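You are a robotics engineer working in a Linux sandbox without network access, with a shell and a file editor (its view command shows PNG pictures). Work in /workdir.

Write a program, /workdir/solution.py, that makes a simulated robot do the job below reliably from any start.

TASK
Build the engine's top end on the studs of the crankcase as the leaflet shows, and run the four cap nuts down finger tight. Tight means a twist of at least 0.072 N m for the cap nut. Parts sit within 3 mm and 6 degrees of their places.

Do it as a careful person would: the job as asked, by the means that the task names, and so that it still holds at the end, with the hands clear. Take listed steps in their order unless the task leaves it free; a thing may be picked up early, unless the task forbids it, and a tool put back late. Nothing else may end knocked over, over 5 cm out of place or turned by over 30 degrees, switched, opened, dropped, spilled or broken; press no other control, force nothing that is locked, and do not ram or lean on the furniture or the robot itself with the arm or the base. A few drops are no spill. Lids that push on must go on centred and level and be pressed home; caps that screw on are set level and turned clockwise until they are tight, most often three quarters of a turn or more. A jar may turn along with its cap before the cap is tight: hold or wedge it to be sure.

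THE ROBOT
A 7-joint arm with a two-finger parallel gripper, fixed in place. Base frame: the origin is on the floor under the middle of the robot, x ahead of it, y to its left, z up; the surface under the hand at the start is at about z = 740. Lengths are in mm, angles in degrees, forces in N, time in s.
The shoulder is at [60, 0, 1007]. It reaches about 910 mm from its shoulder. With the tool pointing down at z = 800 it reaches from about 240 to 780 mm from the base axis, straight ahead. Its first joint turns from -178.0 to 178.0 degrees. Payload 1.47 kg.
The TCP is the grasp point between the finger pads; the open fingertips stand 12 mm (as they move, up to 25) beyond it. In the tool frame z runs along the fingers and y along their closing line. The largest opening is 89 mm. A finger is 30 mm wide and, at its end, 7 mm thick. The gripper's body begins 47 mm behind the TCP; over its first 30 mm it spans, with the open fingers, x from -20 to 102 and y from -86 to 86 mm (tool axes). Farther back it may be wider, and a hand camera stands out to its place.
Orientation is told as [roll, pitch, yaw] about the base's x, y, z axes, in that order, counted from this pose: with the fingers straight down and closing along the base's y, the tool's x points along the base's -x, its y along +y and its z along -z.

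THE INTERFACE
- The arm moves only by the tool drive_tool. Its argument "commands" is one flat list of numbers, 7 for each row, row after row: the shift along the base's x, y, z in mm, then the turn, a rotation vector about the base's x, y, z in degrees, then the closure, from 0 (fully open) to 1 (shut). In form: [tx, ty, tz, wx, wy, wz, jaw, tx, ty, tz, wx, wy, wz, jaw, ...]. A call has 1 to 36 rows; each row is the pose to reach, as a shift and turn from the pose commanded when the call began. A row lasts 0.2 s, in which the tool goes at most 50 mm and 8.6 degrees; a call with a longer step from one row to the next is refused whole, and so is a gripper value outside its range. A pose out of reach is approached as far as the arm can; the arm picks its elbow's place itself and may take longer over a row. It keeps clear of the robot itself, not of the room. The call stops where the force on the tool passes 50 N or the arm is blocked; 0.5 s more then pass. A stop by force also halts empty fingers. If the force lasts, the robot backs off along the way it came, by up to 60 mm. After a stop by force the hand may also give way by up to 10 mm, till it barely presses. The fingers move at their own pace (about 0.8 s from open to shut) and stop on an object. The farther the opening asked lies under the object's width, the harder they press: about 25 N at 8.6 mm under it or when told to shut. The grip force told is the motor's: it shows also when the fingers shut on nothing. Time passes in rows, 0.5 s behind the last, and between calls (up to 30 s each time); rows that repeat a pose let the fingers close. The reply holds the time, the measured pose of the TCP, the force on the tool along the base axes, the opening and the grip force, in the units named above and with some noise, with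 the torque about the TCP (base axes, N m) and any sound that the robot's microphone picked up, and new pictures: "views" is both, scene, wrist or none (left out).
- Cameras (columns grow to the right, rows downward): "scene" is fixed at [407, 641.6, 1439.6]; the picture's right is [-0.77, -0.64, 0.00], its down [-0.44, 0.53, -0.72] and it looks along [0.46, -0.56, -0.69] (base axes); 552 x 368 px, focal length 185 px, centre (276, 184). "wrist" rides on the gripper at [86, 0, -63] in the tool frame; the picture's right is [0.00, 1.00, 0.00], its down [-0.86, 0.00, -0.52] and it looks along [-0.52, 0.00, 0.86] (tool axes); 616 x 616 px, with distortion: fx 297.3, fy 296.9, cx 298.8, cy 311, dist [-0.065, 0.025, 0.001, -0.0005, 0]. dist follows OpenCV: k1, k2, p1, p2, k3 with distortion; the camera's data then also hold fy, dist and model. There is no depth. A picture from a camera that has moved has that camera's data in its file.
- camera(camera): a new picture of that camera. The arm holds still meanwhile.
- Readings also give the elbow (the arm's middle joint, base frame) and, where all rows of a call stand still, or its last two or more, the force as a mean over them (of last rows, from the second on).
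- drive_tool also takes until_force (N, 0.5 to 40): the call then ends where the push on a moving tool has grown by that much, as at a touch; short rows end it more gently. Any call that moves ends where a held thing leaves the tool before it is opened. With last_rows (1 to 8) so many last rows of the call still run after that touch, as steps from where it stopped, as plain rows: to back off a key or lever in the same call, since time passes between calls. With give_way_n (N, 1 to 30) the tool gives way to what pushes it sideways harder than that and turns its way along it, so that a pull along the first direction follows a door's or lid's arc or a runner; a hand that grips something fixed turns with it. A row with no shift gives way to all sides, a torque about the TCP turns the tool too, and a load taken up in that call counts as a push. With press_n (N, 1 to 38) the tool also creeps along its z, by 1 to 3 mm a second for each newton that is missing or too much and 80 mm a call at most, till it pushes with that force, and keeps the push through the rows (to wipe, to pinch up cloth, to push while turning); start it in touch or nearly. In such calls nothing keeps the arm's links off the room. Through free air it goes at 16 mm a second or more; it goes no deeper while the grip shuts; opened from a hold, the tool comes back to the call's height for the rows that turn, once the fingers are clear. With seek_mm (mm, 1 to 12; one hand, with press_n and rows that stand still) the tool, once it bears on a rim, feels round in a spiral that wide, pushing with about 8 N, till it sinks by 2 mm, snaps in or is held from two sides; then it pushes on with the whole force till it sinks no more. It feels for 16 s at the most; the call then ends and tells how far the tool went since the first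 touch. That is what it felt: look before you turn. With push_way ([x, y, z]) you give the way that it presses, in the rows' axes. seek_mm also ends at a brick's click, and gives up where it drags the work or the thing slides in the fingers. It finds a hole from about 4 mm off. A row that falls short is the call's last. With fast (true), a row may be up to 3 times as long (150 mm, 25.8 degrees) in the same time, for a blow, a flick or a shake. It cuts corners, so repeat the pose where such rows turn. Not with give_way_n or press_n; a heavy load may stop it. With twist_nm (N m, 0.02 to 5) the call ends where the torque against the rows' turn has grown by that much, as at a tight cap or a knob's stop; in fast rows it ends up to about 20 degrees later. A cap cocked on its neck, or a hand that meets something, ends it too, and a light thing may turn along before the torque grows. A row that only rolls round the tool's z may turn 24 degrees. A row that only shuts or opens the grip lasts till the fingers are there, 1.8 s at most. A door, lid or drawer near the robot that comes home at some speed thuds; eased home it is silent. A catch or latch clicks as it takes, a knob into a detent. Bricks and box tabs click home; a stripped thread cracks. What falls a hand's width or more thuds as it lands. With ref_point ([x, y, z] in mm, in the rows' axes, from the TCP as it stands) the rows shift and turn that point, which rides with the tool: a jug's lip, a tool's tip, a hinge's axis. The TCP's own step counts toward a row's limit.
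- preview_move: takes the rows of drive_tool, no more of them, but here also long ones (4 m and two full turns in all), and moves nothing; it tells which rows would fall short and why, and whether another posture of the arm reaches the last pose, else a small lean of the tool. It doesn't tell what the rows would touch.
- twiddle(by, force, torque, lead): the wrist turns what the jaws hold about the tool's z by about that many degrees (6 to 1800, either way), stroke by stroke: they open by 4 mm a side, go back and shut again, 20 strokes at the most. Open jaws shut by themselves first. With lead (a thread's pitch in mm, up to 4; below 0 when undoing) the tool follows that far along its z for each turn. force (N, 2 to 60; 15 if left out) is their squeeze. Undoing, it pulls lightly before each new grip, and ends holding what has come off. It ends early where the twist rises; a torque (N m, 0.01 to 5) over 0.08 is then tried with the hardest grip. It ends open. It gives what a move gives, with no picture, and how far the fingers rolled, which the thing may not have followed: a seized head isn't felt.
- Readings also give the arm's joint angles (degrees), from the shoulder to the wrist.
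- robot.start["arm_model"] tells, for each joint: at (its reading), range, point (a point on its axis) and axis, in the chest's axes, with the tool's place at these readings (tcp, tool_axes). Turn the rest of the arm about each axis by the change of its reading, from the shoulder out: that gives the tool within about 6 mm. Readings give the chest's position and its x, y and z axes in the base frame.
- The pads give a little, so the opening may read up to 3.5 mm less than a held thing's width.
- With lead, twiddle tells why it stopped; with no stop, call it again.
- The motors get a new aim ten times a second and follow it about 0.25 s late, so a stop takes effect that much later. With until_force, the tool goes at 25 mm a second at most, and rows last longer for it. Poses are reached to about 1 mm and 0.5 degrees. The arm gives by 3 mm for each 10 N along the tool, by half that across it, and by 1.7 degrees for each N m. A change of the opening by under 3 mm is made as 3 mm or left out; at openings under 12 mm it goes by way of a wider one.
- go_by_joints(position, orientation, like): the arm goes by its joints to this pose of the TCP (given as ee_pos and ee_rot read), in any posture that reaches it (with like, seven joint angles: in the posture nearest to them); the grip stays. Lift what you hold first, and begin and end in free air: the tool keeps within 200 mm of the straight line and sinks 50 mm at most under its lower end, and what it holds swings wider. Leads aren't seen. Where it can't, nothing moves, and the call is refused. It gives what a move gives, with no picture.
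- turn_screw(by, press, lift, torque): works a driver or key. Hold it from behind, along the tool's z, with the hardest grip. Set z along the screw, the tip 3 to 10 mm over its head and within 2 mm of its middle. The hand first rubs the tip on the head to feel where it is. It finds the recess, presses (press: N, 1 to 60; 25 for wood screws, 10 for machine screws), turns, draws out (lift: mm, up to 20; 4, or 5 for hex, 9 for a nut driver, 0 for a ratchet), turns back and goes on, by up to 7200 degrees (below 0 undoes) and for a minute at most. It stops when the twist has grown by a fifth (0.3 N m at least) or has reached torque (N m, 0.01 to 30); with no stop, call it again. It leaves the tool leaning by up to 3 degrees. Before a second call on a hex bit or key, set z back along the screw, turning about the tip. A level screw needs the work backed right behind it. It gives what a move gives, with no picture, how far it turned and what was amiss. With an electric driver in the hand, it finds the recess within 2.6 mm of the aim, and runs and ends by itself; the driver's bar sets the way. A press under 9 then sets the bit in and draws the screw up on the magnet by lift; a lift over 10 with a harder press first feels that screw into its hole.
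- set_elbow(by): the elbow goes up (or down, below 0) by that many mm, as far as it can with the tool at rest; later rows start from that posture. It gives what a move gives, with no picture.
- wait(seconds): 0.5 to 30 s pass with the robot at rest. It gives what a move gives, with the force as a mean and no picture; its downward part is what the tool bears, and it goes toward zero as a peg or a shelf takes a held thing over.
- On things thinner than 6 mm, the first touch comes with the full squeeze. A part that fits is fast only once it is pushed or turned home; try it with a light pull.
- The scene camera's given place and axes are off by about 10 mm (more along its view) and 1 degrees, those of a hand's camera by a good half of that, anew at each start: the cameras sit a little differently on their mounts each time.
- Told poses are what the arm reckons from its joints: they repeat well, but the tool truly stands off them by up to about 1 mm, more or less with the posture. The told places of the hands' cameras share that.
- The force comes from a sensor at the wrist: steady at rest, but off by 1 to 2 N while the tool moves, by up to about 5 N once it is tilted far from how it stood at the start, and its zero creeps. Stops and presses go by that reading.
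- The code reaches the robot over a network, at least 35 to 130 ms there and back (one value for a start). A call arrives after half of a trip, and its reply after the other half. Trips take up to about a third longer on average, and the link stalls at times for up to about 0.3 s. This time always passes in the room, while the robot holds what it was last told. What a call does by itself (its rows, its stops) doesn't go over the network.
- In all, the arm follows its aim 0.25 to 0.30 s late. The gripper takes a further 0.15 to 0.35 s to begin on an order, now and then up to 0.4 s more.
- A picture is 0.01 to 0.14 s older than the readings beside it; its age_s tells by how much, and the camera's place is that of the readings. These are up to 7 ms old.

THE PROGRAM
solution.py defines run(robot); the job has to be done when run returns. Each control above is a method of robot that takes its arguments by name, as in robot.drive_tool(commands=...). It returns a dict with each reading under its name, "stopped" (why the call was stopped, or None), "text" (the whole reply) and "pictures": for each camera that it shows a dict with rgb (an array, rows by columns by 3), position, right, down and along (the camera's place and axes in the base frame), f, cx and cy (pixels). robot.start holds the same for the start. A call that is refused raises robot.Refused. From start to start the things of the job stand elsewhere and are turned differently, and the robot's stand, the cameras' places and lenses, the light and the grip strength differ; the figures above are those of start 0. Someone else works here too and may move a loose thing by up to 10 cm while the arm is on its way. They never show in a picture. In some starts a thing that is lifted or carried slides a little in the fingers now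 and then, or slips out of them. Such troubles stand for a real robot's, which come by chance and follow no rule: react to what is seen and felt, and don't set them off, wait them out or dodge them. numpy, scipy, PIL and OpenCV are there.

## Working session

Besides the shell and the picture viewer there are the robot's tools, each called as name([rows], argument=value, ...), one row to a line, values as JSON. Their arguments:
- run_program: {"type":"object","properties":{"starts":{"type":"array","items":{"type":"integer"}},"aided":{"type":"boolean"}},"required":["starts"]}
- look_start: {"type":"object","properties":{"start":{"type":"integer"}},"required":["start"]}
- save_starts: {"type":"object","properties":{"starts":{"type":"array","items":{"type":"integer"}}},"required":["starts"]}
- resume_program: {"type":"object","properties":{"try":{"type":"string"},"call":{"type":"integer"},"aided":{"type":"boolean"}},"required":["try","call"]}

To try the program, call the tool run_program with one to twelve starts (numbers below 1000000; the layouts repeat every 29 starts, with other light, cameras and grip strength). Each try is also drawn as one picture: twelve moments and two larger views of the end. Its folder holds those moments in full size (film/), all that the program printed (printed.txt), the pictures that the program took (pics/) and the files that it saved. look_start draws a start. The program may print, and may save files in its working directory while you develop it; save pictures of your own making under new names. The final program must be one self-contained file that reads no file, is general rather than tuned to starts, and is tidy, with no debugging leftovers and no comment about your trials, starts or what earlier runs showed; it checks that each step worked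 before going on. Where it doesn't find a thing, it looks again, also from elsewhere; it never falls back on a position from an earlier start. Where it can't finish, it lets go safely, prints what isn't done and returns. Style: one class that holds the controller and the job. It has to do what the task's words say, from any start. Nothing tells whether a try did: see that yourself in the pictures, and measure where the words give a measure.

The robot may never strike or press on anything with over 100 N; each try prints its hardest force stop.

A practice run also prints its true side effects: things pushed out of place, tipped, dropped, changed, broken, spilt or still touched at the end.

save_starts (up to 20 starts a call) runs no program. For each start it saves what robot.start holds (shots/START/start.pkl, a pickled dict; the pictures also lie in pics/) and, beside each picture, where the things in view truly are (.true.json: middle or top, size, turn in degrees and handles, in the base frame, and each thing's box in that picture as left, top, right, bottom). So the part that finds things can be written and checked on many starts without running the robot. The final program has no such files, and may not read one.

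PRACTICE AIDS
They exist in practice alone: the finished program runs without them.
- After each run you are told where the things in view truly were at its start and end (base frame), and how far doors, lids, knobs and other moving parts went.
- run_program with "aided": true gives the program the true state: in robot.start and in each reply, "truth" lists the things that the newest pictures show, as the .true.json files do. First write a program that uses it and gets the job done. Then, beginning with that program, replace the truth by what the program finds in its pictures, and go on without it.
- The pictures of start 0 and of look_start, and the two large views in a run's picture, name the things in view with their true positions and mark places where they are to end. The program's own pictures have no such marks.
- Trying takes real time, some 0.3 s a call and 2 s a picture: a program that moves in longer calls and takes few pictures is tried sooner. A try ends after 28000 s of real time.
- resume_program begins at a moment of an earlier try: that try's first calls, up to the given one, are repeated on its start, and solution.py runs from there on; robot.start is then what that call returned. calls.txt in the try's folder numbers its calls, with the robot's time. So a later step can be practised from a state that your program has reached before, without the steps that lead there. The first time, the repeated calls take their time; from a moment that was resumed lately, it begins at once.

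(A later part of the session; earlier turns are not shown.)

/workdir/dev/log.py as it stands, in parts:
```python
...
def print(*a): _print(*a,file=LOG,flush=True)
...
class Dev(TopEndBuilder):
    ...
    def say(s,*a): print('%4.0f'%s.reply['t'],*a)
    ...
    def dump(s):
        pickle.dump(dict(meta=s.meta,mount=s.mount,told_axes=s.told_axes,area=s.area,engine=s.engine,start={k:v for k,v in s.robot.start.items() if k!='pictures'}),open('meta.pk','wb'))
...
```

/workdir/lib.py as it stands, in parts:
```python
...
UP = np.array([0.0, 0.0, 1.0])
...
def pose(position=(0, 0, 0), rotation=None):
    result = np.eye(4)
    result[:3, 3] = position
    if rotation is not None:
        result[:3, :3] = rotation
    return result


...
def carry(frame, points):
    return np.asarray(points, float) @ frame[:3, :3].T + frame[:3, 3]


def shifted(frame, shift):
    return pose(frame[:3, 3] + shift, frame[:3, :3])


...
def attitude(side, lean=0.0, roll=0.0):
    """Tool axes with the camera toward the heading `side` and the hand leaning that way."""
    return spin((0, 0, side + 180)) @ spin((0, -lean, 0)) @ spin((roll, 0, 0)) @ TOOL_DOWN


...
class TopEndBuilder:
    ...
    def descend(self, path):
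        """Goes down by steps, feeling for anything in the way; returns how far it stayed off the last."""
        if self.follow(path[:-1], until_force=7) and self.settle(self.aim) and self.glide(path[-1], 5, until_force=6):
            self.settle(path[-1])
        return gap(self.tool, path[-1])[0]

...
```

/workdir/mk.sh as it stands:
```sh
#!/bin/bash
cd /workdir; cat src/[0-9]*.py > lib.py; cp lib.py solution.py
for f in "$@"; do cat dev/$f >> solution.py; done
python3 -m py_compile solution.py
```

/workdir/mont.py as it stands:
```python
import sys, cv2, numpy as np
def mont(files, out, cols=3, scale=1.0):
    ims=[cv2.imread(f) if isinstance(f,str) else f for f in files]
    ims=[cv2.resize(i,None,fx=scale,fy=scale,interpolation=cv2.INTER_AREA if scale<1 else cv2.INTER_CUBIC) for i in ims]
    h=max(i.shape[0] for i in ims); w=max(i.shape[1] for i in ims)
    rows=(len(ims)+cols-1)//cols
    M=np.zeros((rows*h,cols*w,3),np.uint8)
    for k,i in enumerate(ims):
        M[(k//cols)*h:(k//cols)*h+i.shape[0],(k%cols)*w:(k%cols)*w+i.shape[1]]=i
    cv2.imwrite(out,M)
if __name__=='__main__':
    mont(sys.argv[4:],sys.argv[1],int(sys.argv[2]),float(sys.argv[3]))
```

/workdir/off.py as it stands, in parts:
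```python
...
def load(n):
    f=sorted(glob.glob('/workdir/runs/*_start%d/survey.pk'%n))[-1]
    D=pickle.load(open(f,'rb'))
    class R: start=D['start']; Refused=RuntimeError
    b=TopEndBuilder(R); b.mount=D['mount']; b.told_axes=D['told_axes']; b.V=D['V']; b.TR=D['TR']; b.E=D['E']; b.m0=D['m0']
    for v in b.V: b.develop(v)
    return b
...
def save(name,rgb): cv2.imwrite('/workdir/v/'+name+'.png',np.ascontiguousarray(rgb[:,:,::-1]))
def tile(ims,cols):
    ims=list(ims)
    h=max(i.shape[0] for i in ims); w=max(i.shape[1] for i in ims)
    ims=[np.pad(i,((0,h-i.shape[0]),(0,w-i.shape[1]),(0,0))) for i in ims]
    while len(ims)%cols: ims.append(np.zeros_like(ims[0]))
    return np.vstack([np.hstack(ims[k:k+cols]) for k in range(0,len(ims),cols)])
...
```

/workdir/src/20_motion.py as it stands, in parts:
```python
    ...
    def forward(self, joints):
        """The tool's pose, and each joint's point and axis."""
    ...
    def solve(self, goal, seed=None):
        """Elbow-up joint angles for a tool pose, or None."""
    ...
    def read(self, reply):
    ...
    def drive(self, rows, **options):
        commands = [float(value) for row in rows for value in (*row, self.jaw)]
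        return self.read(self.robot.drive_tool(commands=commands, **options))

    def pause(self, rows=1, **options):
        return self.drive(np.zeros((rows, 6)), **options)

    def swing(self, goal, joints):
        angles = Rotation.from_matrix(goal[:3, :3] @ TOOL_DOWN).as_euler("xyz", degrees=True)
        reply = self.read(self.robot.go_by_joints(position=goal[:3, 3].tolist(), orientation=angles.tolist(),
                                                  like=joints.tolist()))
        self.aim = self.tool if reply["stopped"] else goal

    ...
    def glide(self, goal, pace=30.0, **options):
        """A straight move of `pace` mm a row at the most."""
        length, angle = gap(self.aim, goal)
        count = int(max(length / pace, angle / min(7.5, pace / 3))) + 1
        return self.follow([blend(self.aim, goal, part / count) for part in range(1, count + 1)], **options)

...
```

```bash
cd /workdir; cut -c1-170 runs/028_start0/log.txt
```

```text
  84 cal 3951
  84 stock bk0.98 rk0.81 bl0.88 hd0.89 cr0.90 bt0.90 ft0.87 ct0.92 ct0.61 ct0.88 ct0.86 ct0.86 ct0.85 dl0.63 dl0.55 dl0.54 dl0.44
  84 engine [479.9 200.7 840. ] -89.86
  84 == dowel #38
 124   locate dowel [-75, -222, 0] r349 moved 0.3 true-est [0.5 0.7 0.2] tilt 0/1
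 124   take dowel lean 36 roll 0 open 23 cost 5.4 seat
 148   held w10.0 q [ 36. -31.  35. 162. -29.  34. -87.]
 159   inspect [0. 0. 0.] [0. 0. 0.] true-est [-0.1  0.1  0.6] tilt 0/0 q [  4.  18.   2.  84.  27. 101.  51.]
 169   lowered to -0.3 [0. 0. 0.]
 183   sits True true-est [0.8 0.1 0. ] tilt 2/0
 183 == dowel #78
 206   locate dowel [27, 153, 0] r597 moved 0.8 true-est [ 0. -0.  0.] tilt 0/1
 206   take dowel lean 30 roll 0 open 23 cost 5.4 seat
 234   held w10.0 q [ 21.  67.  -0.  25. -13. 116. -26.]
 238   inspect [0. 0. 0.] [0. 0. 0.] true-est [0.4 0.2 0.1] tilt 1/0 q [ 46.  12.  -4.  90. -22.  99. -47.]
 246   lowered to +0.1 [-0.5  0.2  0.7]
 261   sits True true-est [0.6 0.2 0. ] tilt 1/0
 261 == base gasket #123
 276   locate base gasket [-235, -195, 13] r501 moved 0.1 true-est [0.6 0.4 0.2] tilt 0/1 yaw -0.2
 276   take base gasket lean 35 roll -1 open 84 cost 2.5 seat
 297   held w74.0 q [ 50.  49.  31.  67. -29. 105.  -9.]
 303   inspect [0. 0. 0.] [0. 0. 0.] true-est [ 0.7 -0.1  0.8] tilt 3/0 yaw -0.2 q [ 21.  19.  25.  86. -32. 103. -43.]
      #152 drive z862.4 F[0.1, 0.4, 0.7] w74.0 stopped in row 10: the force on the tool changed by as much as was asked; the commanded pose now lies on the row's line, as
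      #153 drive z860.7 F[-0.5, 0.5, -0.2] w74.0 stopped in row 3: it sank and bears again, or is held from two sides; the commanded pose is now the measured one {"joints
 320   lowered to +1.4 [-1.  -0.1  8. ]
 338   sits True true-est [1.1 0.2 0.5] tilt 0/0 yaw -0.1
 338 == barrel #165
 347   locate barrel [244, -143, 77] r271 moved 0.4 true-est [-0.5  0.4 -0.8] tilt 0/1 yaw -0.1
 347   take barrel lean -0 roll 1 open 37 cost 3.7 seat
      #187 drive z849.8 F[-0.2, -0.1, 0.3] w0.0 stopped in row 4: the held thing left the tool; the commanded pose is now the measured one {"joints allow a turn about the
the barrel has left the fingers; trying again
 422 stock bk0.95 rk0.76 bl0.77 hd0.92 cr0.90 ft0.88 ct0.92 ct0.64 ct0.88 ct0.87 ct0.87 ct0.84 dl0.61 dl0.60
 444   locate barrel [245, -141, 76] r273 moved 0.3 true-est [-0.2 -0.3 -0.3] tilt 0/0 yaw -0.1
 444   take barrel lean 0 roll -0 open 37 cost 3.7 seat
 467   held w25.6 q [ -2. -48.  -9. 158.  -7.  70.  71.]
 473   inspect [ 0.2 -0.2 -0.3] [-0.4  0.1 -0.1] true-est [-0.3 -0.1 -1. ] tilt 0/0 yaw -0.3 q [  5.  -9.  20. 104.   3.  84. 115.]
 481   lowered to -0.6 [-0.6 -0.4 -6.8]
 495   sits True true-est [-0.4  0.2  0. ] tilt 0/0 yaw -0.1
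 495 == dowel #250
 514   locate dowel [-146, 99, 0] r628 moved 0.5 true-est [ 0.3  0.8 -0.2] tilt 0/2
 514   take dowel lean -0 roll 0 open 23 cost 2.1 seat
 537   held w10.0 q [ -5.  51.  57.  80. -43.  72. -35.]
 545   inspect [0. 0. 0.] [0. 0. 0.] true-est [ 0.5 -0.4 -0.7] tilt 2/0 q [-33.   1.  54. 103.   1.  77.   5.]
 550   lowered to -0.2 [-0.3 -0.5  0.2]
 563   sits True true-est [-0.2  0.1  0. ] tilt 2/0
 563 == dowel #289
 575   locate dowel [-80, 125, 0] r615 moved 0.3 true-est [ 0.6 -0.2 -0.2] tilt 0/1
 575   take dowel lean 30 roll 0 open 23 cost 2.4 seat
 597   held w10.0 q [ 32.  65.   9.  33. -27. 106. -40.]
 602   inspect [0. 0. 0.] [0. 0. 0.] true-est [ 0.1  0.3 -0.1] tilt 0/0 q [ 32.  11.  13.  91. -24.  99. -45.]
 610   lowered to +0.0 [-0.6 -0.4  0.3]
 624   sits True true-est [-0.4  0.2  0. ] tilt 1/0
 624 == fire ring gasket #327
 634   locate fire ring gasket [-239, -83, 14] r563 moved 0.3 true-est [-0.1  0.5 -0.2] tilt 0/0 yaw -0.1
 634   take fire ring gasket lean 35 roll -0 open 84 cost 2.7 seat
 656   held w74.0 q [ 57.  64.   8.  36. -24. 112. -29.]
 661   inspect [0. 0. 0.] [0. 0. 0.] true-est [0.3 0.2 1. ] tilt 2/0 yaw 0.1 q [ 46.  17.  -5.  86. -25. 100. -48.]
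      #352 drive z928.4 F[-0.4, -0.1, 1.0] w74.0 stopped in row 19: the force on the tool changed by as much as was asked; the commanded pose now lies on the row's line, 
      #353 drive z928.4 F[-1.0, -1.2, 8.1] w74.0 None {"joints allow a turn about the tool's z of": [280.0, -140.0], 'the tool went since the first touch': [-1.0, -0.1, 0
      #354 drive z928.4 F[-0.7, -0.6, 1.5] w74.0 stopped in row 1: the force on the tool changed by as much as was asked; the commanded pose now lies on the row's line, a
      #355 drive z928.1 F[8.4, -0.2, 7.9] w74.0 None {"joints allow a turn about the tool's z of": [220.0, -140.0], 'the tool went since the first touch': [-0.2, -0.6, 0.
 704   lowered to +2.3 [ 8.7  0.4 11. ]
 719   sits True true-est [0.1 0.2 0.2] tilt 0/0 yaw -0.1
 719 == head #367
 730   locate head [232, 27, 53] r440 moved 0.4 true-est [ 0.6 -0.2 -0.7] tilt 0/0 yaw -0.3
 730   take head lean 0 roll 0 open 38 cost 0.6 seat
 751   held w26.8 q [ 21.   6. -27. 122.   3.  53.  94.]
 756   inspect [0.4 0.3 0.1] [ 0.3  0.2 -0.1] true-est [ 0.1 -0.1 -1.1] tilt 1/1 yaw -0.1 q [ 34.   4. -10.  95.   0.  82. 114.]
 764   lowered to +0.6 [ 0.6  0.7 -4.8]
 781   sits True true-est [-0.4  0.2  0.5] tilt 0/0 yaw -0.1
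 781 == camshaft #406
 798   locate camshaft [116, 15, 15] r440 moved 1.2 true-est [ 0.3  0.2 -0.1] tilt 2/93 yaw -0.1
 798   take camshaft lean 3 roll -10 open 31 cost 4.0 seat
 817   held w21.6 q [ 10.   3.  -5. 130.  15.  47.   9.]
 823   inspect [-3.7 -1.2  4. ] [0.1 2.1 3.4] true-est [4.5 0.1 2. ] tilt 4/88 yaw -1.6 q [ 12. -10.  15. 116.  -2.  65. 118.]
 830   lowered to +2.2 [0.8 0.3 2.6]
 848   sits True true-est [2.  0.2 5. ] tilt 14/90 yaw -1.1
 848 == cover gasket #447
 858   locate cover gasket [-243, 29, 14] r638 moved 0.3 true-est [ 0.5  0.7 -0.1] tilt 0/1 yaw -0.0
 858   take cover gasket lean 0 roll 1 open 84 cost 1.0 seat
 876   held w74.0 q [ 45.  39.  -2.  79.   1.  62. -46.]
 881   inspect [0. 0. 0.] [0. 0. 0.] true-est [0.3 0.5 0.2] tilt 3/0 yaw -0.2 q [ 35.  -2.  -9. 109.  -1.  73. -64.]
      #474 drive z976.6 F[-0.5, -0.2, 0.9] w74.0 stopped in row 8: the force on the tool changed by as much as was asked; the commanded pose now lies on the row's line, a
      #475 drive z976.8 F[-0.5, 1.6, 0.9] w74.0 stopped in row 3: it sank and bears again, or is held from two sides; the commanded pose is now the measured one {"joints 
      #476 drive z976.8 F[-0.3, 0.2, 1.0] w74.0 stopped in row 1: the force on the tool changed by as much as was asked; the commanded pose now lies on the row's line, as
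      #477 drive z976.6 F[2.7, 1.8, 8.4] w74.0 None {"joints allow a turn about the tool's z of": [230.0, -110.0], 'the tool went since the first touch': [1.9, 0.8, 0.0]}
      #478 drive z976.8 F[0.1, 1.1, 1.6] w74.0 stopped in row 1: the force on the tool changed by as much as was asked; the commanded pose now lies on the row's line, as 
      #479 drive z976.4 F[-2.8, -10.3, 10.3] w74.0 None {"joints allow a turn about the tool's z of": [230.0, -110.0], 'the tool went since the first touch': [2.3, 4.2, 0
 931   lowered to +3.1 [-0.6 -1.6  7.9]
 942   sits True true-est [-0.9  1.2  0. ] tilt 0/0 yaw -1.1
 942 == cover #487
 953   locate cover [258, 154, 26] r569 moved 0.8 true-est [ 0.3 -0.1 -1.1] tilt 0/0 yaw 0.0
 953   take cover lean -0 roll -0 open 58 cost 0.6 seat
 974   held w44.0 q [ 22.  28. -34. 100.  18.  57.  83.]
 980   inspect [1.1 0.3 0.1] [-0.   0.6  0.2] true-est [-0.8  0.8 -0.5] tilt 0/1 yaw 0.1 q [ 45.  -3. -19. 107.  -1.  76. 116.]
      #518 drive z1022.5 F[-0.5, -0.6, -1.0] w44.0 stopped in row 3: the force on the tool changed by as much as was asked; the commanded pose now lies on the row's line,
      #519 drive z989.6 F[-1.3, 4.7, 6.7] w44.0 None {"joints allow a turn about the tool's z of": [60.0, -290.0], 'the tool went since the first touch': [-0.8, -1.0, -0.
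1004   lowered to +0.1 [-0.2 -1.4  5.5]
1021   sits True true-est [1.1 0.2 0. ] tilt 0/0 yaw 0.9
1021 == cap nut #528
1044   locate cap nut [112, 108, 0] r531 moved 0.6 true-est [ 0.1  0.2 -0.8] tilt 0/0
1044   take cap nut lean -0 roll 0 open 26 cost 0.0 seat
1064   held w12.0 q [ 19.  18. -11. 111.   4.  51.   5.]
1068   inspect [0. 0. 0.] [0. 0. 0.] true-est [-0.1  0.7 -0. ] tilt 0/0 q [ 25.   0.  -4. 104.   0.  76.   6.]
      #555 drive z1019.6 F[-1.1, -0.9, 0.2] w12.0 stopped in row 8: the force on the tool changed by as much as was asked; the commanded pose now lies on the row's line, 
      #556 twidd z1017.9 F[-0.6, -1.0, 0.1] w19.2 None {'fingers rolled': 720.0, 'strokes': 6}
      #561 twidd z1015.8 F[-0.7, -0.9, 0.2] w19.2 None {'fingers rolled': 720.0, 'strokes': 6}
      #566 twidd z1012.8 F[-0.4, -0.5, 0.3] w19.6 it turns too hard, or the strokes slip, at about 0.11 N m {'fingers rolled': 690.0, 'strokes': 7}
1243   sits True true-est [0.8 0.1 0.2] tilt 0/0
1243 == cap nut #573
1264   locate cap nut [-283, 110, 0] r724 moved 0.4 true-est [ 0.7  0.3 -0.2] tilt 0/0
1264   take cap nut lean -12 roll 0 open 26 cost 7.6 PARK
1289   held w13.6 q [ 35.  51.  14.  61. -22.  61.  53.]
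      #596 drive z892.7 F[-0.7, -0.5, 0.5] w0.0 stopped in row 21: the held thing left the tool; the commanded pose is now the measured one {"joints allow a turn about th
the cap nut has left the fingers; trying again
1350 stock bk0.93 rk0.78 ct0.88 ct0.88 ct0.83
1372   locate cap nut [139, 118, 0] r537 moved 0.2 true-est [ 1.1  0.3 -0.8] tilt 0/0
1372   take cap nut lean -0 roll 0 open 26 cost 0.0 seat
1394   held w12.0 q [ 46.  26. -46. 109.  22.  55. -10.]
1400   inspect [0. 0. 0.] [0. 0. 0.] true-est [ 0.6 -0.3 -0.2] tilt 0/0 q [ 68.  -6. -35. 110.  -4.  75.   3.]
      #651 drive z1019.7 F[-0.6, -0.9, 0.3] w12.0 stopped in row 8: the force on the tool changed by as much as was asked; the commanded pose now lies on the row's line, 
      #652 twidd z1017.9 F[-0.4, -0.5, 0.2] w19.2 None {'fingers rolled': 720.0, 'strokes': 6}
      #654 twidd z1015.4 F[-0.5, -0.7, -0.2] w19.2 None {'fingers rolled': 720.0, 'strokes': 6}
      #657 twidd z1013.7 F[-0.3, -1.0, -0.1] w19.2 None {'fingers rolled': 720.0, 'strokes': 6}
      #659 twidd z1013.7 F[-0.4, -0.8, -0.6] w19.2 the twist at the wrist rose to the torque asked for {'fingers rolled': 2.0, 'strokes': 2}
1577   sits True true-est [0.6 0.2 0.2] tilt 0/0
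1577 == cap nut #666
1591   locate cap nut [-23, 106, 0] r572 moved 0.6 true-est [ 1.   0.2 -0.2] tilt 0/0
1591   take cap nut lean 12 roll 0 open 26 cost 7.6 PARK
1613   held w13.6 q [ 6. 36. 19. 83. -7. 73. 25.]
1633   parked cap nut [168, 116, 0] r531
1648   locate cap nut [168, 115, 0] r530 moved 1.1 true-est [ 0.2  0.1 -0.8] tilt 0/0
1648   take cap nut lean -0 roll 0 open 26 cost 0.0 seat
1671   held w12.4 q [-10.  18.  13. 111.  -5.  51.   6.]
1676   inspect [0. 0. 0.] [0. 0. 0.] true-est [ 0.4 -0.2 -0. ] tilt 2/0 q [  0. -10.  21. 114.   4.  75. -10.]
      #735 drive z1019.7 F[0.0, -1.2, 0.0] w12.0 stopped in row 8: the force on the tool changed by as much as was asked; the commanded pose now lies on the row's line, a
      #736 twidd z1018.1 F[-0.6, -0.9, 0.0] w19.2 None {'fingers rolled': 720.0, 'strokes': 6}
      #738 twidd z1015.7 F[-0.5, -0.5, 0.2] w19.2 None {'fingers rolled': 720.0, 'strokes': 6}
      #741 twidd z1013.1 F[-0.2, -0.8, -0.1] w19.2 None {'fingers rolled': 720.0, 'strokes': 6}
      #744 twidd z1013.3 F[-0.5, -0.6, -0.2] w19.2 the twist at the wrist rose to the torque asked for {'fingers rolled': 1.0, 'strokes': 2}
1856   sits True true-est [0.6 0.1 0.2] tilt 0/0
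1856 == cap nut #751
1868   locate cap nut [-121, -21, 0] r518 moved 0.2 true-est [ 0.4  0.5 -0.2] tilt 0/0
1868   take cap nut lean 24 roll 0 open 26 cost 9.4 PARK
1890   held w13.6 q [ 23.  30.  28.  91. -29.  83. -31.]
1918   parked cap nut [196, 20, 0] r433
1931   locate cap nut [196, 20, 0] r433 moved 0.0 true-est [ 0.  -0.6 -0.2] tilt 0/0
1931   take cap nut lean -0 roll 0 open 26 cost 0.0 seat
1956   held w14.0 q [ -4.   1.   3. 133.   0.  46.  -1.]
1961   inspect [0. 0. 0.] [0. 0. 0.] true-est [-0.3  0.7 -0.2] tilt 0/0 q [11.  5. 17. 99. -1. 77. -2.]
      #821 twidd z1017.7 F[-0.5, -1.2, 0.3] w22.0 None {'fingers rolled': 720.0, 'strokes': 6}
      #823 twidd z1015.6 F[-0.2, -1.0, 0.1] w22.0 None {'fingers rolled': 720.0, 'strokes': 6}
      #826 twidd z1013.8 F[-0.6, -0.8, -0.1] w22.0 None {'fingers rolled': 720.0, 'strokes': 6}
      #829 twidd z1013.6 F[-0.6, -1.0, 0.3] w21.6 the twist at the wrist rose to the torque asked for {'fingers rolled': 2.0, 'strokes': 2}
2140   sits True true-est [0.8 0.2 0.2] tilt 0/0
The top end is built and its four cap nuts are tight.
real 2751 cpu 137
```

View /workdir/runs/028_start0/film.png

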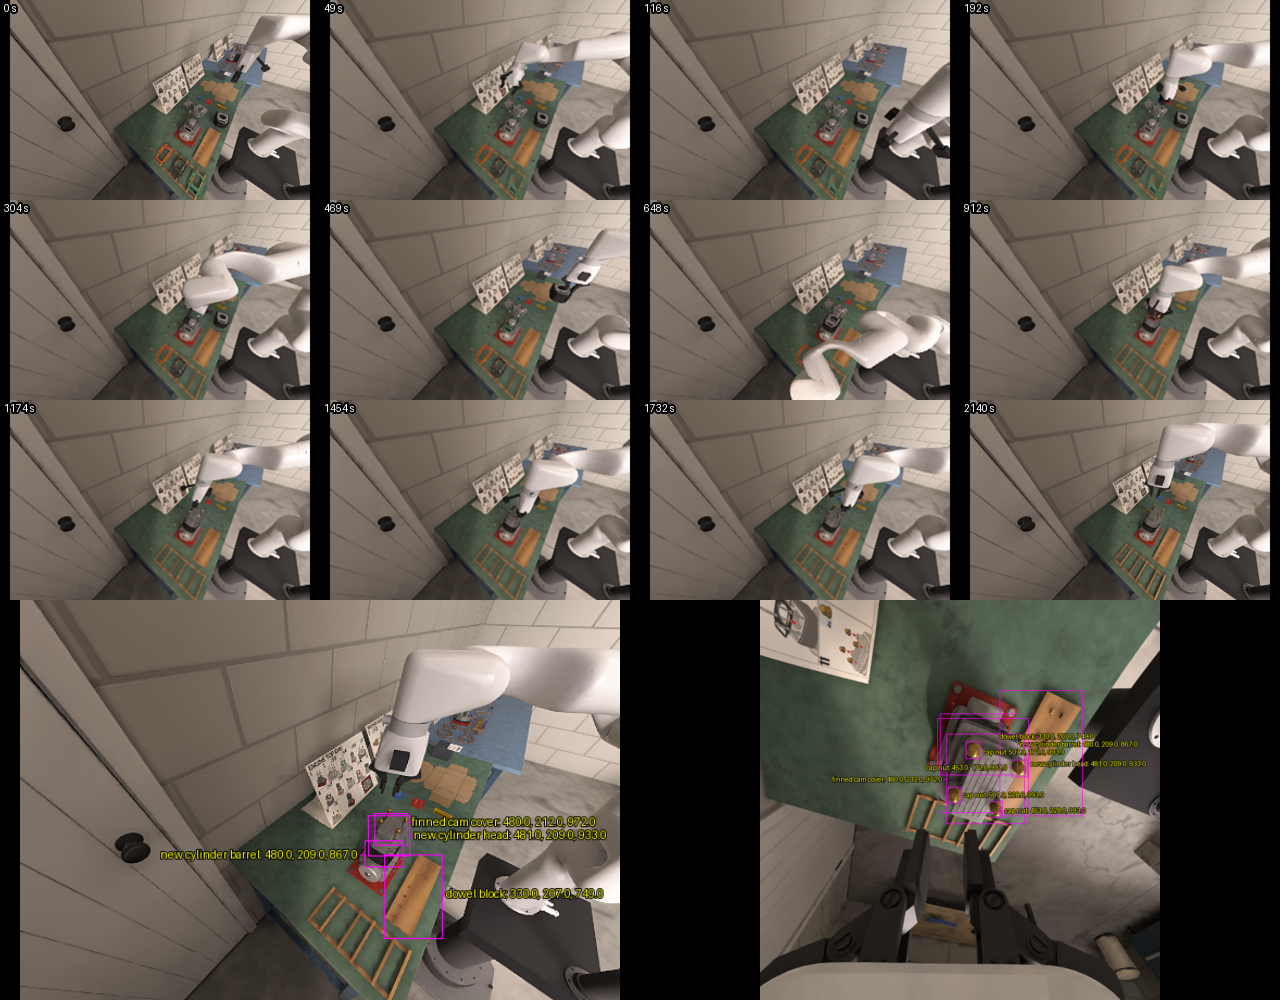

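```bash
cd /workdir
cat > lg.sh <<'EOF'
#!/bin/bash
sed -e 's/stopped in row [0-9]*: //; s/the force on the tool changed by as much as was asked/TOUCH/; s/; the commanded pose.*\(, '"'"'the tool went\)/\1/; s/; the commanded pose.*//; s/{"joints allow[^]]*\], //; s/the tool went since the first touch/went/; s/true-est/e/; s/ q \[.*//' "$@" | grep -v "None {'fingers rolled': 720" | cut -c1-150
EOF
chmod +x lg.sh; ./lg.sh runs/028_start3/log.txt | grep -v "held w\|locate.*moved 0"; cat runs/028_start0/printed.txt | head
```

```text
  83 cal 3325
  83 stock bk0.99 rk0.74 bl0.74 hd0.96 cr0.91 bt0.86 ft0.83 ct0.93 ct0.58 ct0.88 ct0.83 ct0.79 ct0.72 dl0.65 dl0.65 dl0.64 dl0.55
  83 engine [529.8 150.3 840. ] -90.06
  83 == dowel #37
 122   locate dowel [228, -175, 0] r281 moved 1.1 e [0.4 0.4 0.3] tilt 0/1
 122   take dowel lean 30 roll 0 open 23 cost 5.4 seat
 154   inspect [0. 0. 0.] [0. 0. 0.] e [ 0.2 -0.8  0.4] tilt 1/0
 163   lowered to -0.1 [-0.3 -0.3 -0.3]
 180   sits True e [0.3 0.2 0. ] tilt 3/0
 180 == dowel #75
 197   take dowel lean -40 roll 0 open 23 cost 5.4 seat
 233   inspect [0. 0. 0.] [0. 0. 0.] e [-0.5 -0.7 -0.1] tilt 1/0
 243   lowered to -0.1 [ 0.  -0.2 -0.2]
 258   sits True e [0.4 0.2 0. ] tilt 3/0
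 258 == base gasket #117
 274   take cap nut lean -0 roll 0 open 26 cost 7.0 PARK
 313   parked cap nut [-292, -228, 0] r534
 319   take base gasket lean 35 roll 0 open 84 cost 2.5 seat
 345   inspect [0. 0. 0.] [0. 0. 0.] e [ 0.4 -0.1  0.8] tilt 2/0 yaw -0.1
      #176 drive z862.2 F[0.1, -0.3, 0.3] w74.0 TOUCH
      #177 drive z860.2 F[1.2, -0.4, -0.6] w74.0 it sank and bears again, or is held from two sides, 'went': [-0.8, -0.4, -2.1], 'stopped in row 3': '
 367   lowered to +0.9 [-0.6 -0.7  7.5]
 384   sits True e [-0.3  0.2  0.5] tilt 0/0 yaw 0.1
 384 == barrel #189
 392   take barrel lean 0 roll -1 open 37 cost 3.6 seat
 421   inspect [-0.2  0.3  1. ] [ 0.1  0.9 -0.4] e [ 0.  -0.4 -0.1] tilt 1/1 yaw 0.4
 432   lowered to +0.2 [ 0.1  0.1 -7.3]
 446   sits True e [0.2 0.2 0. ] tilt 0/0 yaw 1.1
 446 == dowel #230
 463   take dowel lean 30 roll 0 open 23 cost 2.2 seat
 491   inspect [0. 0. 0.] [0. 0. 0.] e [-0.3 -0.3  0.6] tilt 2/0
 498   lowered to +0.3 [ 0.1 -0.2  1.3]
 513   sits True e [0.3 0.2 8. ] tilt 3/0
 513 == dowel #271
 528   take dowel lean 24 roll 0 open 23 cost 2.6 seat
 554   inspect [0. 0. 0.] [0. 0. 0.] e [ 0.9 -0.2  0.4] tilt 1/0
 560   lowered to +0.0 [ 0.  -0.7 -0.1]
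 574   sits True e [0.4 0.2 0. ] tilt 1/0
 574 == fire ring gasket #307
 593   take cap nut lean -0 roll 0 open 26 cost 7.0 PARK
 636   parked cap nut [-240, -224, 0] r489
 652   take cap nut lean -0 roll 0 open 26 cost 7.0 PARK
 692   parked cap nut [-192, -216, 0] r451
 701   take fire ring gasket lean 0 roll 0 open 84 cost 8.3 seat
 726   inspect [0. 0. 0.] [0. 0. 0.] e [ 0.  -0.6  1.7] tilt 3/0 yaw -0.1
 731   lowered to +0.1 [-0.2 -0.5 -0.6]
 745   sits True e [0.7 0.2 0.2] tilt 0/0 yaw 0.1
 745 == head #422
 754   take head lean -0 roll 1 open 38 cost 0.5 seat
 780   inspect [-0.5  0.5 -0.8] [ 0.2 -0.3 -0.1] e [-0.3 -0.2  0.3] tilt 1/1 yaw -0.2
 786   lowered to -0.1 [-0.6 -0.3 -6.3]
 798   sits True e [0.2 0.2 0.5] tilt 0/0 yaw 0.1
 798 == camshaft #458
 808   take camshaft lean 3 roll 0 open 31 cost 1.1 seat
 837   inspect [-3.2 -0.8  1.7] [-0.   1.3  1. ] e [4.1 0.  3. ] tilt 3/89 yaw -5.9
 844   lowered to +2.8 [-1.5 -1.1  2.6]
 856   sits True e [4.6 0.2 5. ] tilt 13/90 yaw -0.9
 856 == cover gasket #496
 866   take cover gasket lean -0 roll -1 open 84 cost 1.0 seat
 897   inspect [0. 0. 0.] [0. 0. 0.] e [ 0.1 -0.4  2. ] tilt 3/0 yaw -0.1
      #525 drive z976.5 F[0.1, -0.7, 0.5] w74.0 TOUCH
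      #526 drive z976.4 F[-0.9, 2.4, 7.6] w74.0 None 'went': [-0.6, 1.8, 0.0]}
 922   lowered to +3.1 [-1.8  1.8 12. ]
 935   sits True e [ 0.7 -0.8  0. ] tilt 0/0 yaw -1.9
 935 == cover #536
 945   locate cover [192, 134, 25] r588 moved 1.0 e [-0.5 -0.4 -0.1] tilt 0/0 yaw 0.1
 945   take cover lean -0 roll 0 open 58 cost 0.5 seat
 968   inspect [ 0.5  0.4 -0.2] [0.5 0.3 0.4] e [-1.4  0.1 -0.2] tilt 0/1 yaw 0.6
 973   lowered to +0.4 [ 0.  -0.8 -1.5]
 985   sits True e [-0.3  0.2  0. ] tilt 0/0 yaw 0.1
 985 == cap nut #570
 999   take cap nut lean -0 roll 0 open 26 cost 0.0 seat
1031   inspect [0. 0. 0.] [0. 0. 0.] e [-0.6  0.1  0.1] tilt 0/0
      #613 twidd z1013.0 F[0.0, -1.0, -0.3] w19.6 the twist at the wrist rose to the torque asked for {'fingers rolled': 2.0, 'strokes': 2}
1210   sits True e [0.3 0.2 0.2] tilt 0/0
1210 == cap nut #620
1229   locate cap nut [-240, -227, 0] r488 moved 2.5 e [ 0.3 -0.2  0. ] tilt 0/0
1229   take cap nut lean -0 roll 0 open 26 cost 0.0 seat
1258   inspect [0. 0. 0.] [0. 0. 0.] e [-0.3 -0.2  0.1] tilt 0/0
      #651 twidd z1012.3 F[0.0, -1.0, -0.1] w19.6 the twist at the wrist rose to the torque asked for {'fingers rolled': 680.0, 'strokes': 7}
1428   sits True e [0.4 0.2 0.2] tilt 0/0
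1428 == cap nut #658
1440   take cap nut lean -0 roll 0 open 26 cost 0.0 seat
1466   inspect [0. 0. 0.] [0. 0. 0.] e [-0.4  0.9  2. ] tilt 0/0
      #686 drive z1018.0 F[0.1, -0.7, -0.2] w11.8 TOUCH
      #698 twidd z1011.8 F[-0.1, -0.9, -0.1] w19.6 the twist at the wrist rose to the torque asked for {'fingers rolled': 2.0, 'strokes': 2}
1647   sits True e [0.4 0.2 0.2] tilt 0/0
1647 == cap nut #705
1663   take cap nut lean -0 roll 0 open 26 cost 0.0 seat
something is in the fingers' way to the cap nut; trying again
1724 stock bk0.99 rk0.80 ct0.86
1741   take cap nut lean -0 roll 0 open 26 cost 0.0 seat
something is in the fingers' way to the cap nut; trying again
1812 stock bk0.97 rk0.75 ct0.87
1829   take cap nut lean -0 roll 0 open 26 cost 3.0 seat
the cap nut does not come free; trying again
1906 stock bk0.96 rk0.79 ct0.86
1929   take cap nut lean -0 roll 0 open 26 cost 4.0 seat
1956   inspect [0. 0. 0.] [0. 0. 0.] e [ 0.4 -0.5  0.6] tilt 0/0
      #858 drive z1019.7 F[-0.1, -1.0, -0.1] w13.7 TOUCH
      #859 twidd z1017.4 F[0.1, -0.7, -0.4] w21.5 None {'hardest press of base, trunk or arm so far': '33 N', 'fingers rolled': 720.0, 'strokes': 6}
      #862 twidd z1015.6 F[-0.1, -0.8, 0.1] w21.5 None {'hardest press of base, trunk or arm so far': '33 N', 'fingers rolled': 720.0, 'strokes': 6}
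      #867 twidd z1013.8 F[-0.3, -1.0, -0.1] w19.6 the twist at the wrist rose to the torque asked for {'hardest press of base, trunk or arm so far': 
2129   sits True e [0.3 0.2 0.2] tilt 0/0
The top end is built and its four cap nuts are tight.
real 2142 cpu 122
```

```bash
cd /workdir; sed -n '/^7[12][0-9] /p' runs/028_start3/moves.txt | cut -c1-230 | sed 's/drive_tool//; s/until_force/uf/' | head -24; echo; grep -n "hardest" runs/028_start3/moves.txt | head -3; grep -A14 "^176 " runs/028_start3/moves.txt | cut -c1-330; grep -B3 -A12 "^187 " runs/028_start0/moves.txt | cut -c1-250 | head -12
```

```text
710  13 {} t 1662.5 [540.3, 311.4, 872.4] [-0.3, 1.3, -92.6] F [0.2, -0.9, -0.3] w 19.2 0.1 q [20.3, 25.2, 14.2, 100.5, -5.9, 54.6, -50.9]
711  1 {'views': 'wrist'} t 1663.3 [540.3, 311.4, 872.4] [-0.3, 1.3, -92.5] F [0.09, -0.96, -0.25] w 19.2 0.1 q [20.2, 25.2, 14.2, 100.5, -5.9, 54.6, -51.0]
712  1 {} t 1665.1 [540.3, 311.4, 872.4] [-0.3, 1.3, -92.5] F [0.09, -0.95, -0.25] w 26.3 0.0 q [20.2, 25.2, 14.2, 100.5, -5.9, 54.6, -51.0]
713  2 {} t 1666.0 [540.3, 311.4, 872.4] [-0.3, 1.3, -92.5] F [0.09, -0.94, -0.25] w 26.3 0.0 q [20.2, 25.2, 14.2, 100.5, -5.9, 54.6, -51.0]
714  2 {} t 1667.1 [532.9, 297.4, 892.3] [-0.1, -0.1, -104.8] F [-0.1, -0.8, -0.4] w 26.3 0.0 q [21.5, 21.4, 12.2, 102.1, -5.3, 57.1, -39.5]
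715  1 {} t 1667.9 [533.2, 298.1, 869.1] [0.0, -0.1, -104.7] F [0.4, -0.8, -0.2] w 26.3 0.0 q [21.6, 23.3, 12.0, 103.5, -5.9, 53.9, -39.2]
716  1 {'views': 'wrist'} t 1668.7 [533.0, 297.8, 868.8] [0.0, -0.1, -104.7] F [0.1, -0.79, -0.16] w 26.3 0.1 q [21.6, 23.2, 12.0, 103.6, -5.9, 53.9, -39.2]
717  3 {'uf': 7} t 1672.3 [533.5, 297.3, 793.5] [0.0, -0.1, -104.7] F [0.1, -0.8, 0.3] w 26.3 0.0 q [22.2, 30.3, 11.0, 106.5, -8.0, 44.1, -37.8]
718  1 {} t 1673.1 [533.6, 297.2, 793.5] [0.0, -0.1, -104.7] F [0.11, -0.9, 0.27] w 26.3 0.0 q [22.2, 30.3, 11.0, 106.5, -8.0, 44.0, -37.8]
719  6 {'uf': 6} t 1674.8 [535.5, 304.4, 775.6] [0.6, 0.5, -104.2] F [0.1, -1.1, -0.1] w 26.3 0.0 q [22.7, 32.7, 10.8, 106.3, -8.9, 41.0, -37.3]
720  4 {} t 1676.3 [533.3, 297.5, 793.6] [-0.1, -0.1, -105.0] F [0.1, -0.9, -0.5] w 26.3 0.1 q [22.1, 30.3, 11.1, 106.5, -8.0, 44.0, -37.5]
721  10 {} t 1679.0 [533.2, 297.2, 1043.8] [-0.1, 0.0, -105.0] F [0.1, -1.0, -0.6] w 26.3 0.0 q [20.7, 16.7, 13.9, 83.7, -4.0, 80.2, -40.3]
722  8 {} t 1681.2 [466.3, 445.7, 1021.1] [0.3, 21.4, -62.4] F [0.3, -1.1, 0.1] w 26.3 0.1 q [19.2, 22.0, 26.4, 85.5, 11.7, 68.7, -77.9]
723  1 {'views': 'wrist'} t 1682.0 [466.4, 445.5, 1021.4] [0.3, 21.4, -62.4] F [0.17, -1.07, -0.01] w 26.3 0.0 q [19.2, 22.0, 26.4, 85.6, 11.7, 68.6, -77.9]
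724  21 {} t 1687.1 [629.2, 419.0, 1029.8] [-0.1, 41.3, 171.9] F [0.0, -0.7, -0.1] w 26.3 0.1 q [54.3, 28.4, -13.7, 81.9, -34.2, 48.0, 70.1]
725  1 {} t 1688.0 [629.2, 419.0, 1005.3] [-0.1, 41.2, 172.0] F [0.1, -0.6, -0.3] w 26.3 0.0 q [54.5, 29.3, -14.1, 84.4, -35.5, 45.2, 72.4]
726  1 {'views': 'wrist'} t 1688.8 [629.2, 419.1, 1005.6] [-0.1, 41.3, 172.0] F [0.19, -0.57, -0.13] w 26.3 0.2 q [54.5, 29.3, -14.1, 84.4, -35.5, 45.2, 72.3]
727  1 {} t 1689.9 [628.4, 420.0, 1030.4] [-0.1, 41.3, 172.0] F [-0.1, -0.8, -0.3] w 26.3 0.2 q [54.3, 28.4, -13.5, 81.9, -34.3, 48.1, 70.1]
728  19 {} t 1694.4 [709.5, 247.0, 1021.8] [0.2, 21.4, -89.1] F [-0.2, -0.5, -0.1] w 26.3 0.1 q [4.8, 48.3, 21.8, 43.3, 4.2, 83.5, -72.4]
729  1 {'views': 'wrist'} t 1695.2 [709.6, 246.9, 1021.0] [0.2, 21.3, -89.2] F [-0.33, -0.93, -0.2] w 26.3 0.0 q [4.8, 48.2, 21.7, 43.5, 4.2, 83.4, -72.3]

1096:hardest press of base, trunk or arm so far: 33 N
1111:hardest press of base, trunk or arm so far: 33 N
1129:hardest press of base, trunk or arm so far: 33 N
176 drive_tool 10 {'until_force': 5} t 355.3 [530.0, 175.2, 862.2] [0.1, -35.1, -90.0] F [0.1, -0.3, 0.3] w 74.0 17.5 q [41.6, 27.3, -10.1, 101.1, -25.8, 73.5, -46.1]
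t: 355.3
ee_pos: [530.0, 175.2, 862.2]
ee_rot: [0.1, -35.1, -90.0]
wrist_force: [0.1, -0.3, 0.3]
ft_torque: [-0.03, 0.06, -0.04]
gripper_width: 74.0
gripper_force: 17.5
joint angles: [41.6, 27.3, -10.1, 101.1, -25.8, 73.5, -46.1]
elbow: [201.0, 112.9, 1244.1]
joints allow a turn about the tool's z of: [280.0, -140.0]
chest position: [-0.1, -0.1, 1007.1]
chest axes: [[1.0, 0.0, 0.0], [0.0, 1.0, 0.0], [0.0, 0.0, 1.0]]
stopped in row 10: the force on the tool changed by as much as was asked; the commanded pose now lies on the row's line, as far along as the tool got
177 drive_tool 3 {'press_n': 9, 'seek_mm': 3, 'push_way': [0, 0, -1]} t 367.0 [529.3, 174.8, 860.2] [2.1, -34.2, -92.6] F [-0.58, -0.66, 7.46] w 74.0 19.3 q [41.1, 26.5, -9.7, 102.4, -26.0, 72.1, -43.6]
184 drive_tool 1 {} t 362.8 [360.2, -33.5, 824.6] [0.7, 0.3, 103.1] F [-0.4, -0.3, 0.2] w 36.4 0.1 q [-37.0, -20.1, 33.7, 160.5, 17.1, 38.3, 58.2]
185 drive_tool 1 {} t 363.9 [360.3, -33.5, 824.6] [0.6, 0.3, 103.2] F [-0.29, 0.04, 0.36] w 25.6 24.6 q [-37.0, -20.2, 33.7, 160.5, 17.2, 38.2, 58.1]
186 drive_tool 2 {} t 364.9 [360.4, -33.4, 824.6] [0.6, 0.3, 103.1] F [0.09, 0.35, 0.8] w 25.6 25.1 q [-37.0, -20.2, 33.7, 160.5, 17.2, 38.2, 58.1]
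187 drive_tool 4 {} t 366.3 [360.8, -33.4, 849.8] [0.6, 0.4, 103.2] F [-0.2, -0.1, 0.3] w 0.0 20.3 q [-35.9, -24.9, 31.8, 158.9, 17.7, 44.4, 57.4]
t: 366.3
ee_pos: [360.8, -33.4, 849.8]
ee_rot: [0.6, 0.4, 103.2]
wrist_force: [-0.2, -0.1, 0.3]
ft_torque: [0.02, -0.03, -0.02]
gripper_width: 0.0
gripper_force: 20.3
joint angles: [-35.9, -24.9, 31.8, 158.9, 17.7, 44.4, 57.4]
```

```bash
cd /workdir; cat > dev/arm.py <<'EOF'

def run(robot):
    b=Dev(robot); out=[]
    T=pose((450,400,960),attitude(40)); q=b.solve(T); 
    b.swing(shifted(T,100*UP),q); b.swing(T,q)
    def pic():
        r=b.pause(views='scene'); out.append((b.joints,b.tool,r['pictures']['scene'])); b.say(b.joints,b.tool[:3,3],r['elbow'])
    pic()
    for j5,j6 in ((60,q[5]),(-60,q[5]),(0,q[5]),(0,30),(90,30),(-90,30),(0,q[5])):
        k=q.copy(); k[4]=j5; k[5]=j6
        try: b.swing(b.forward(k)[0],k); pic()
        except Exception as e: print(e)
    pickle.dump(out,open('arm.pk','wb'))
    for lean,side in ((0,0),(35,130),(-45,130)):
        T=pose((450,200,1080),attitude(side,lean)); q=b.solve(T); b.swing(T,q); b.say('nominal',b.joints,b.reply['elbow'],b.forward(q)[1][3])
        b.read(b.robot.set_elbow(by=-40)); b.say('down',b.joints,b.tool[:3,3],b.reply['elbow'])
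        b.read(b.robot.set_elbow(by=200)); b.say('up',b.joints,b.tool[:3,3],b.reply['elbow'],b.reply['stopped'])
        k=b.solve(T,q+(0,0,45,0,0,0,0)); b.swing(T,k); b.say('askew',b.joints,b.tool[:3,3],b.reply['elbow'])
        b.read(b.robot.set_elbow(by=200)); b.say('up',b.joints,b.tool[:3,3],b.reply['elbow'],b.reply['stopped'])
    T=pose((330,0,900),attitude(180,0)); q=b.solve(T); b.swing(shifted(T,UP*150),q); b.glide(T); b.say('near',q,b.joints,b.reply['elbow'])
    b.read(b.robot.set_elbow(by=200)); b.say('up',b.joints,b.tool[:3,3],b.reply['elbow'],b.reply['stopped'])
EOF
./mk.sh log.py arm.py
```

```text
(no output)
```

run_program(starts=[0], aided=true)

```text
start 0: the program ran to its end; ended at 61 s after 35 calls; force stops 0; side effects: none; picture: runs/029_start0/film.png
truly, at the start (base frame, mm): new cylinder barrel middle [326.0, -33.0, 778.0], turned -77.0 degrees; new cylinder head middle [500.0, -31.0, 766.0], turned -102.0 degrees; finned cam cover middle [627.0, -59.0, 752.0], turned -102.0 degrees; base gasket middle [302.0, 451.0, 753.0], turned -91.0 degrees; fire ring gasket middle [414.0, 450.0, 753.0], turned -91.0 degrees; cover gasket middle [526.0, 448.0, 753.0], turned -91.0 degrees; hollow dowel middle [635.0, 160.0, 748.0], turned -62.0 degrees; hollow dowel middle [591.0, 335.0, 748.0], turned -40.0 degrees; hollow dowel middle [613.0, 268.0, 748.0], turned 28.0 degrees; hollow dowel middle [267.0, 281.0, 748.0], turned 21.0 degrees; new camshaft middle [493.0, 78.0, 755.0], turned -14.0 degrees; cap nut middle [609.0, 471.0, 748.0], turned 132.0 degrees; cap nut middle [591.0, 211.0, 748.0], turned 117.0 degrees; cap nut middle [586.0, 77.0, 748.0], turned 155.0 degrees; spark plug box middle [365.0, -225.0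, 750.0], turned -6.0 degrees; piston ring box middle [480.0, -225.0, 748.0], turned -86.0 degrees
truly, at the end (base frame, mm): new cylinder barrel middle [326.0, -33.0, 778.0], turned -77.0 degrees; new cylinder head middle [500.0, -31.0, 766.0], turned -102.0 degrees; finned cam cover middle [627.0, -59.0, 752.0], turned -102.0 degrees; base gasket middle [302.0, 451.0, 753.0], turned -91.0 degrees; fire ring gasket middle [414.0, 450.0, 753.0], turned -91.0 degrees; cover gasket middle [526.0, 448.0, 753.0], turned -91.0 degrees; new camshaft middle [493.0, 78.0, 755.0], turned -14.0 degrees; cap nut middle [470.0, 316.0, 748.0], turned -78.0 degrees; cap nut middle [586.0, 77.0, 748.0], turned 155.0 degrees; dowel block middle [330.0, 207.0, 749.0], turned -90.0 degrees; spark plug box middle [365.0, -225.0, 750.0], turned -6.0 degrees; piston ring box middle [480.0, -225.0, 748.0], turned -86.0 degrees; chain link box middle [575.0, -225.0, 748.0], turned -96.0 degrees; brown mailer left inner wall middle [403.0, -328.0, 741.0], turned to 0.0 degrees (shut 90.0, open 0.0); brown mailer left outer wall middle [403.0, -397.0, 741.0], turned to -0.0 degrees (shut 90.0, open 0.0)
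truly, parts that move: brown mailer left inner wall turns from 90 (shut) to 0 (open) degrees: 0 at the start, 0 to 0 on the way, 0 at the end; brown mailer left outer wall turns from 90 (shut) to 0 (open) degrees: -0 at the start, -0 to -0 on the way, -0 at the end
```

```bash
cd /workdir; tail -18 runs/029_start0/log.txt; cat > /tmp/arm.py <<'EOF'
import sys; sys.path.insert(0,'/workdir')
from off import *
b=load(0); O=pickle.load(open('/workdir/runs/029_start0/arm.pk','rb')); ims=[]
for q,T,p in O[:1]+O[1:3]+O[4:7]:
    R=np.array([p['right'],p['down'],p['along']]); 
    def pr(X): L=(np.atleast_2d(X)-p['position'])@R.T; return np.c_[L[:,0]/L[:,2]*p['f']+p['cx'],L[:,1]/L[:,2]*p['f']+p['cy']]
    _,P,A=b.forward(q); c=pr(P[5])[0].astype(int); s=3; h=85
    im=cv2.resize(np.pad(p['rgb'],((h,h),(h,h),(0,0)))[c[1]:c[1]+2*h,c[0]:c[0]+2*h],None,fx=s,fy=s,interpolation=cv2.INTER_CUBIC)
    def dots(X,col):
        for u in pr(X): cv2.circle(im,tuple(((u-c+h+.5)*s).astype(int).tolist()),2,col,-1)
    dots(P[5]+np.arange(0,121,20)[:,None]*A[5],(255,0,0)); dots(P[5]-np.arange(20,121,20)[:,None]*A[5],(0,0,255))
    dots(P[5]-np.arange(0,301,50)[:,None]*A[4],(0,160,0)); dots(carry(T,[(0,0,z) for z in range(-300,1,50)]),(255,0,255))
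    ims.append(im)
print(P,A)
save('m',tile(ims,3))
EOF
python3 /tmp/arm.py
```

```text
  28 [43.4 17.5  2.7 95.6 -1.  67.   6.3] [450.1 400.5 960. ] [159.1, 96.8, 1271.1]
  30 nominal [ 27.2  -7.8   0.  106.9   0.1  80.9  27.2] [70.8, 5.8, 1304.3] [  70.5    5.2 1304.4]
  32 down [-58.8 -30.8  66.7 105.4  28.2  88.1   3.4] [ 450.1  201.8 1079.1] [33.1, 137.8, 1269.0]
  34 up [ 22.3  -7.9   4.5 107.    0.7  80.8  26.7] [ 449.9  200.7 1079.9] [69.1, 8.1, 1303.9] None
  37 askew [-20.3 -11.3  42.6 107.    7.8  81.3  20.5] [ 449.7  199.7 1079.8] [54.0, 39.9, 1302.1]
  38 up [-20.3 -11.2  42.6 107.    7.8  81.3  20.5] [ 449.8  199.8 1079.8] [54.0, 39.9, 1302.1] None
  40 nominal [ 41.7  -9.5   3.  114.4 -34.9  80.3 -77.8] [61.0, 4.0, 1305.0] [  62.5    2.2 1304.6]
  42 down [129.5 -32.4 -64.5 111.1 -59.  103.1 -60.4] [ 450.1  199.8 1079.9] [183.9, -76.2, 1266.0]
  44 up [ 97.6 -14.2 -46.4 113.2 -44.1  87.4 -70.7] [ 449.9  200.  1079.8] [102.1, -30.9, 1299.9] None
  46 askew [ -5.1 -14.1  44.3 115.3 -26.2  75.5 -84.9] [ 450.3  199.7 1080.1] [29.0, 39.9, 1299.9]
  47 up [ -5.  -14.1  44.2 115.3 -26.2  75.5 -84.9] [ 450.2  199.6 1080.3] [28.0, 39.8, 1300.2] None
  49 nominal [   4.7    6.7    1.8   97.2   36.9  102.  -123.9] [146.1, 9.0, 1292.1] [ 145.6    9.5 1291.9]
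  51 down [  73.1   32.7  -89.3   93.8   59.3  123.7 -140.9] [ 449.8  199.6 1080.3] [155.9, 137.0, 1253.2]
  53 up [  57.3   11.8  -57.2   96.2   43.9  107.8 -129.7] [ 449.8  199.3 1079.7] [143.9, 50.1, 1288.0] None
  55 askew [ -33.3    8.9   43.5   97.6   32.5   99.  -120.3] [ 450.6  199.5 1080.1] [148.9, -14.6, 1291.0]
  56 up [ -33.2    8.9   43.4   97.6   32.5   99.1 -120.3] [ 450.5  199.7 1080.1] [148.9, -14.6, 1291.0] None
  60 near [  -0.   -36.9   -0.   160.7    0.    56.2 -180. ] [  28.6  -41.1  -28.2  159.8  -21.1   59.8 -162.2] [-66.8, -97.1, 1258.1]
  61 up [  22.8  -39.6  -22.6  160.2  -16.7   58.4 -165.9] [329.4  -0.4 899.8] [-69.9, -75.9, 1264.1] None
[[  60.1    -0.2  1007.  ]
 [  60.1    -0.2  1007.  ]
 [ 121.53   62.27 1286.56]
 [ 156.4    98.28 1270.85]
 [ 397.08  345.9  1207.16]
 [ 397.08  345.9  1207.16]
 [ 462.68  438.61 1159.31]] [[ 0.    0.    1.  ]
 [-0.71  0.7   0.  ]
 [ 0.21  0.21  0.95]
 [-0.72  0.7   0.  ]
 [ 0.64  0.66 -0.39]
 [-0.28 -0.27 -0.92]
 [ 0.91  0.22 -0.35]]
```

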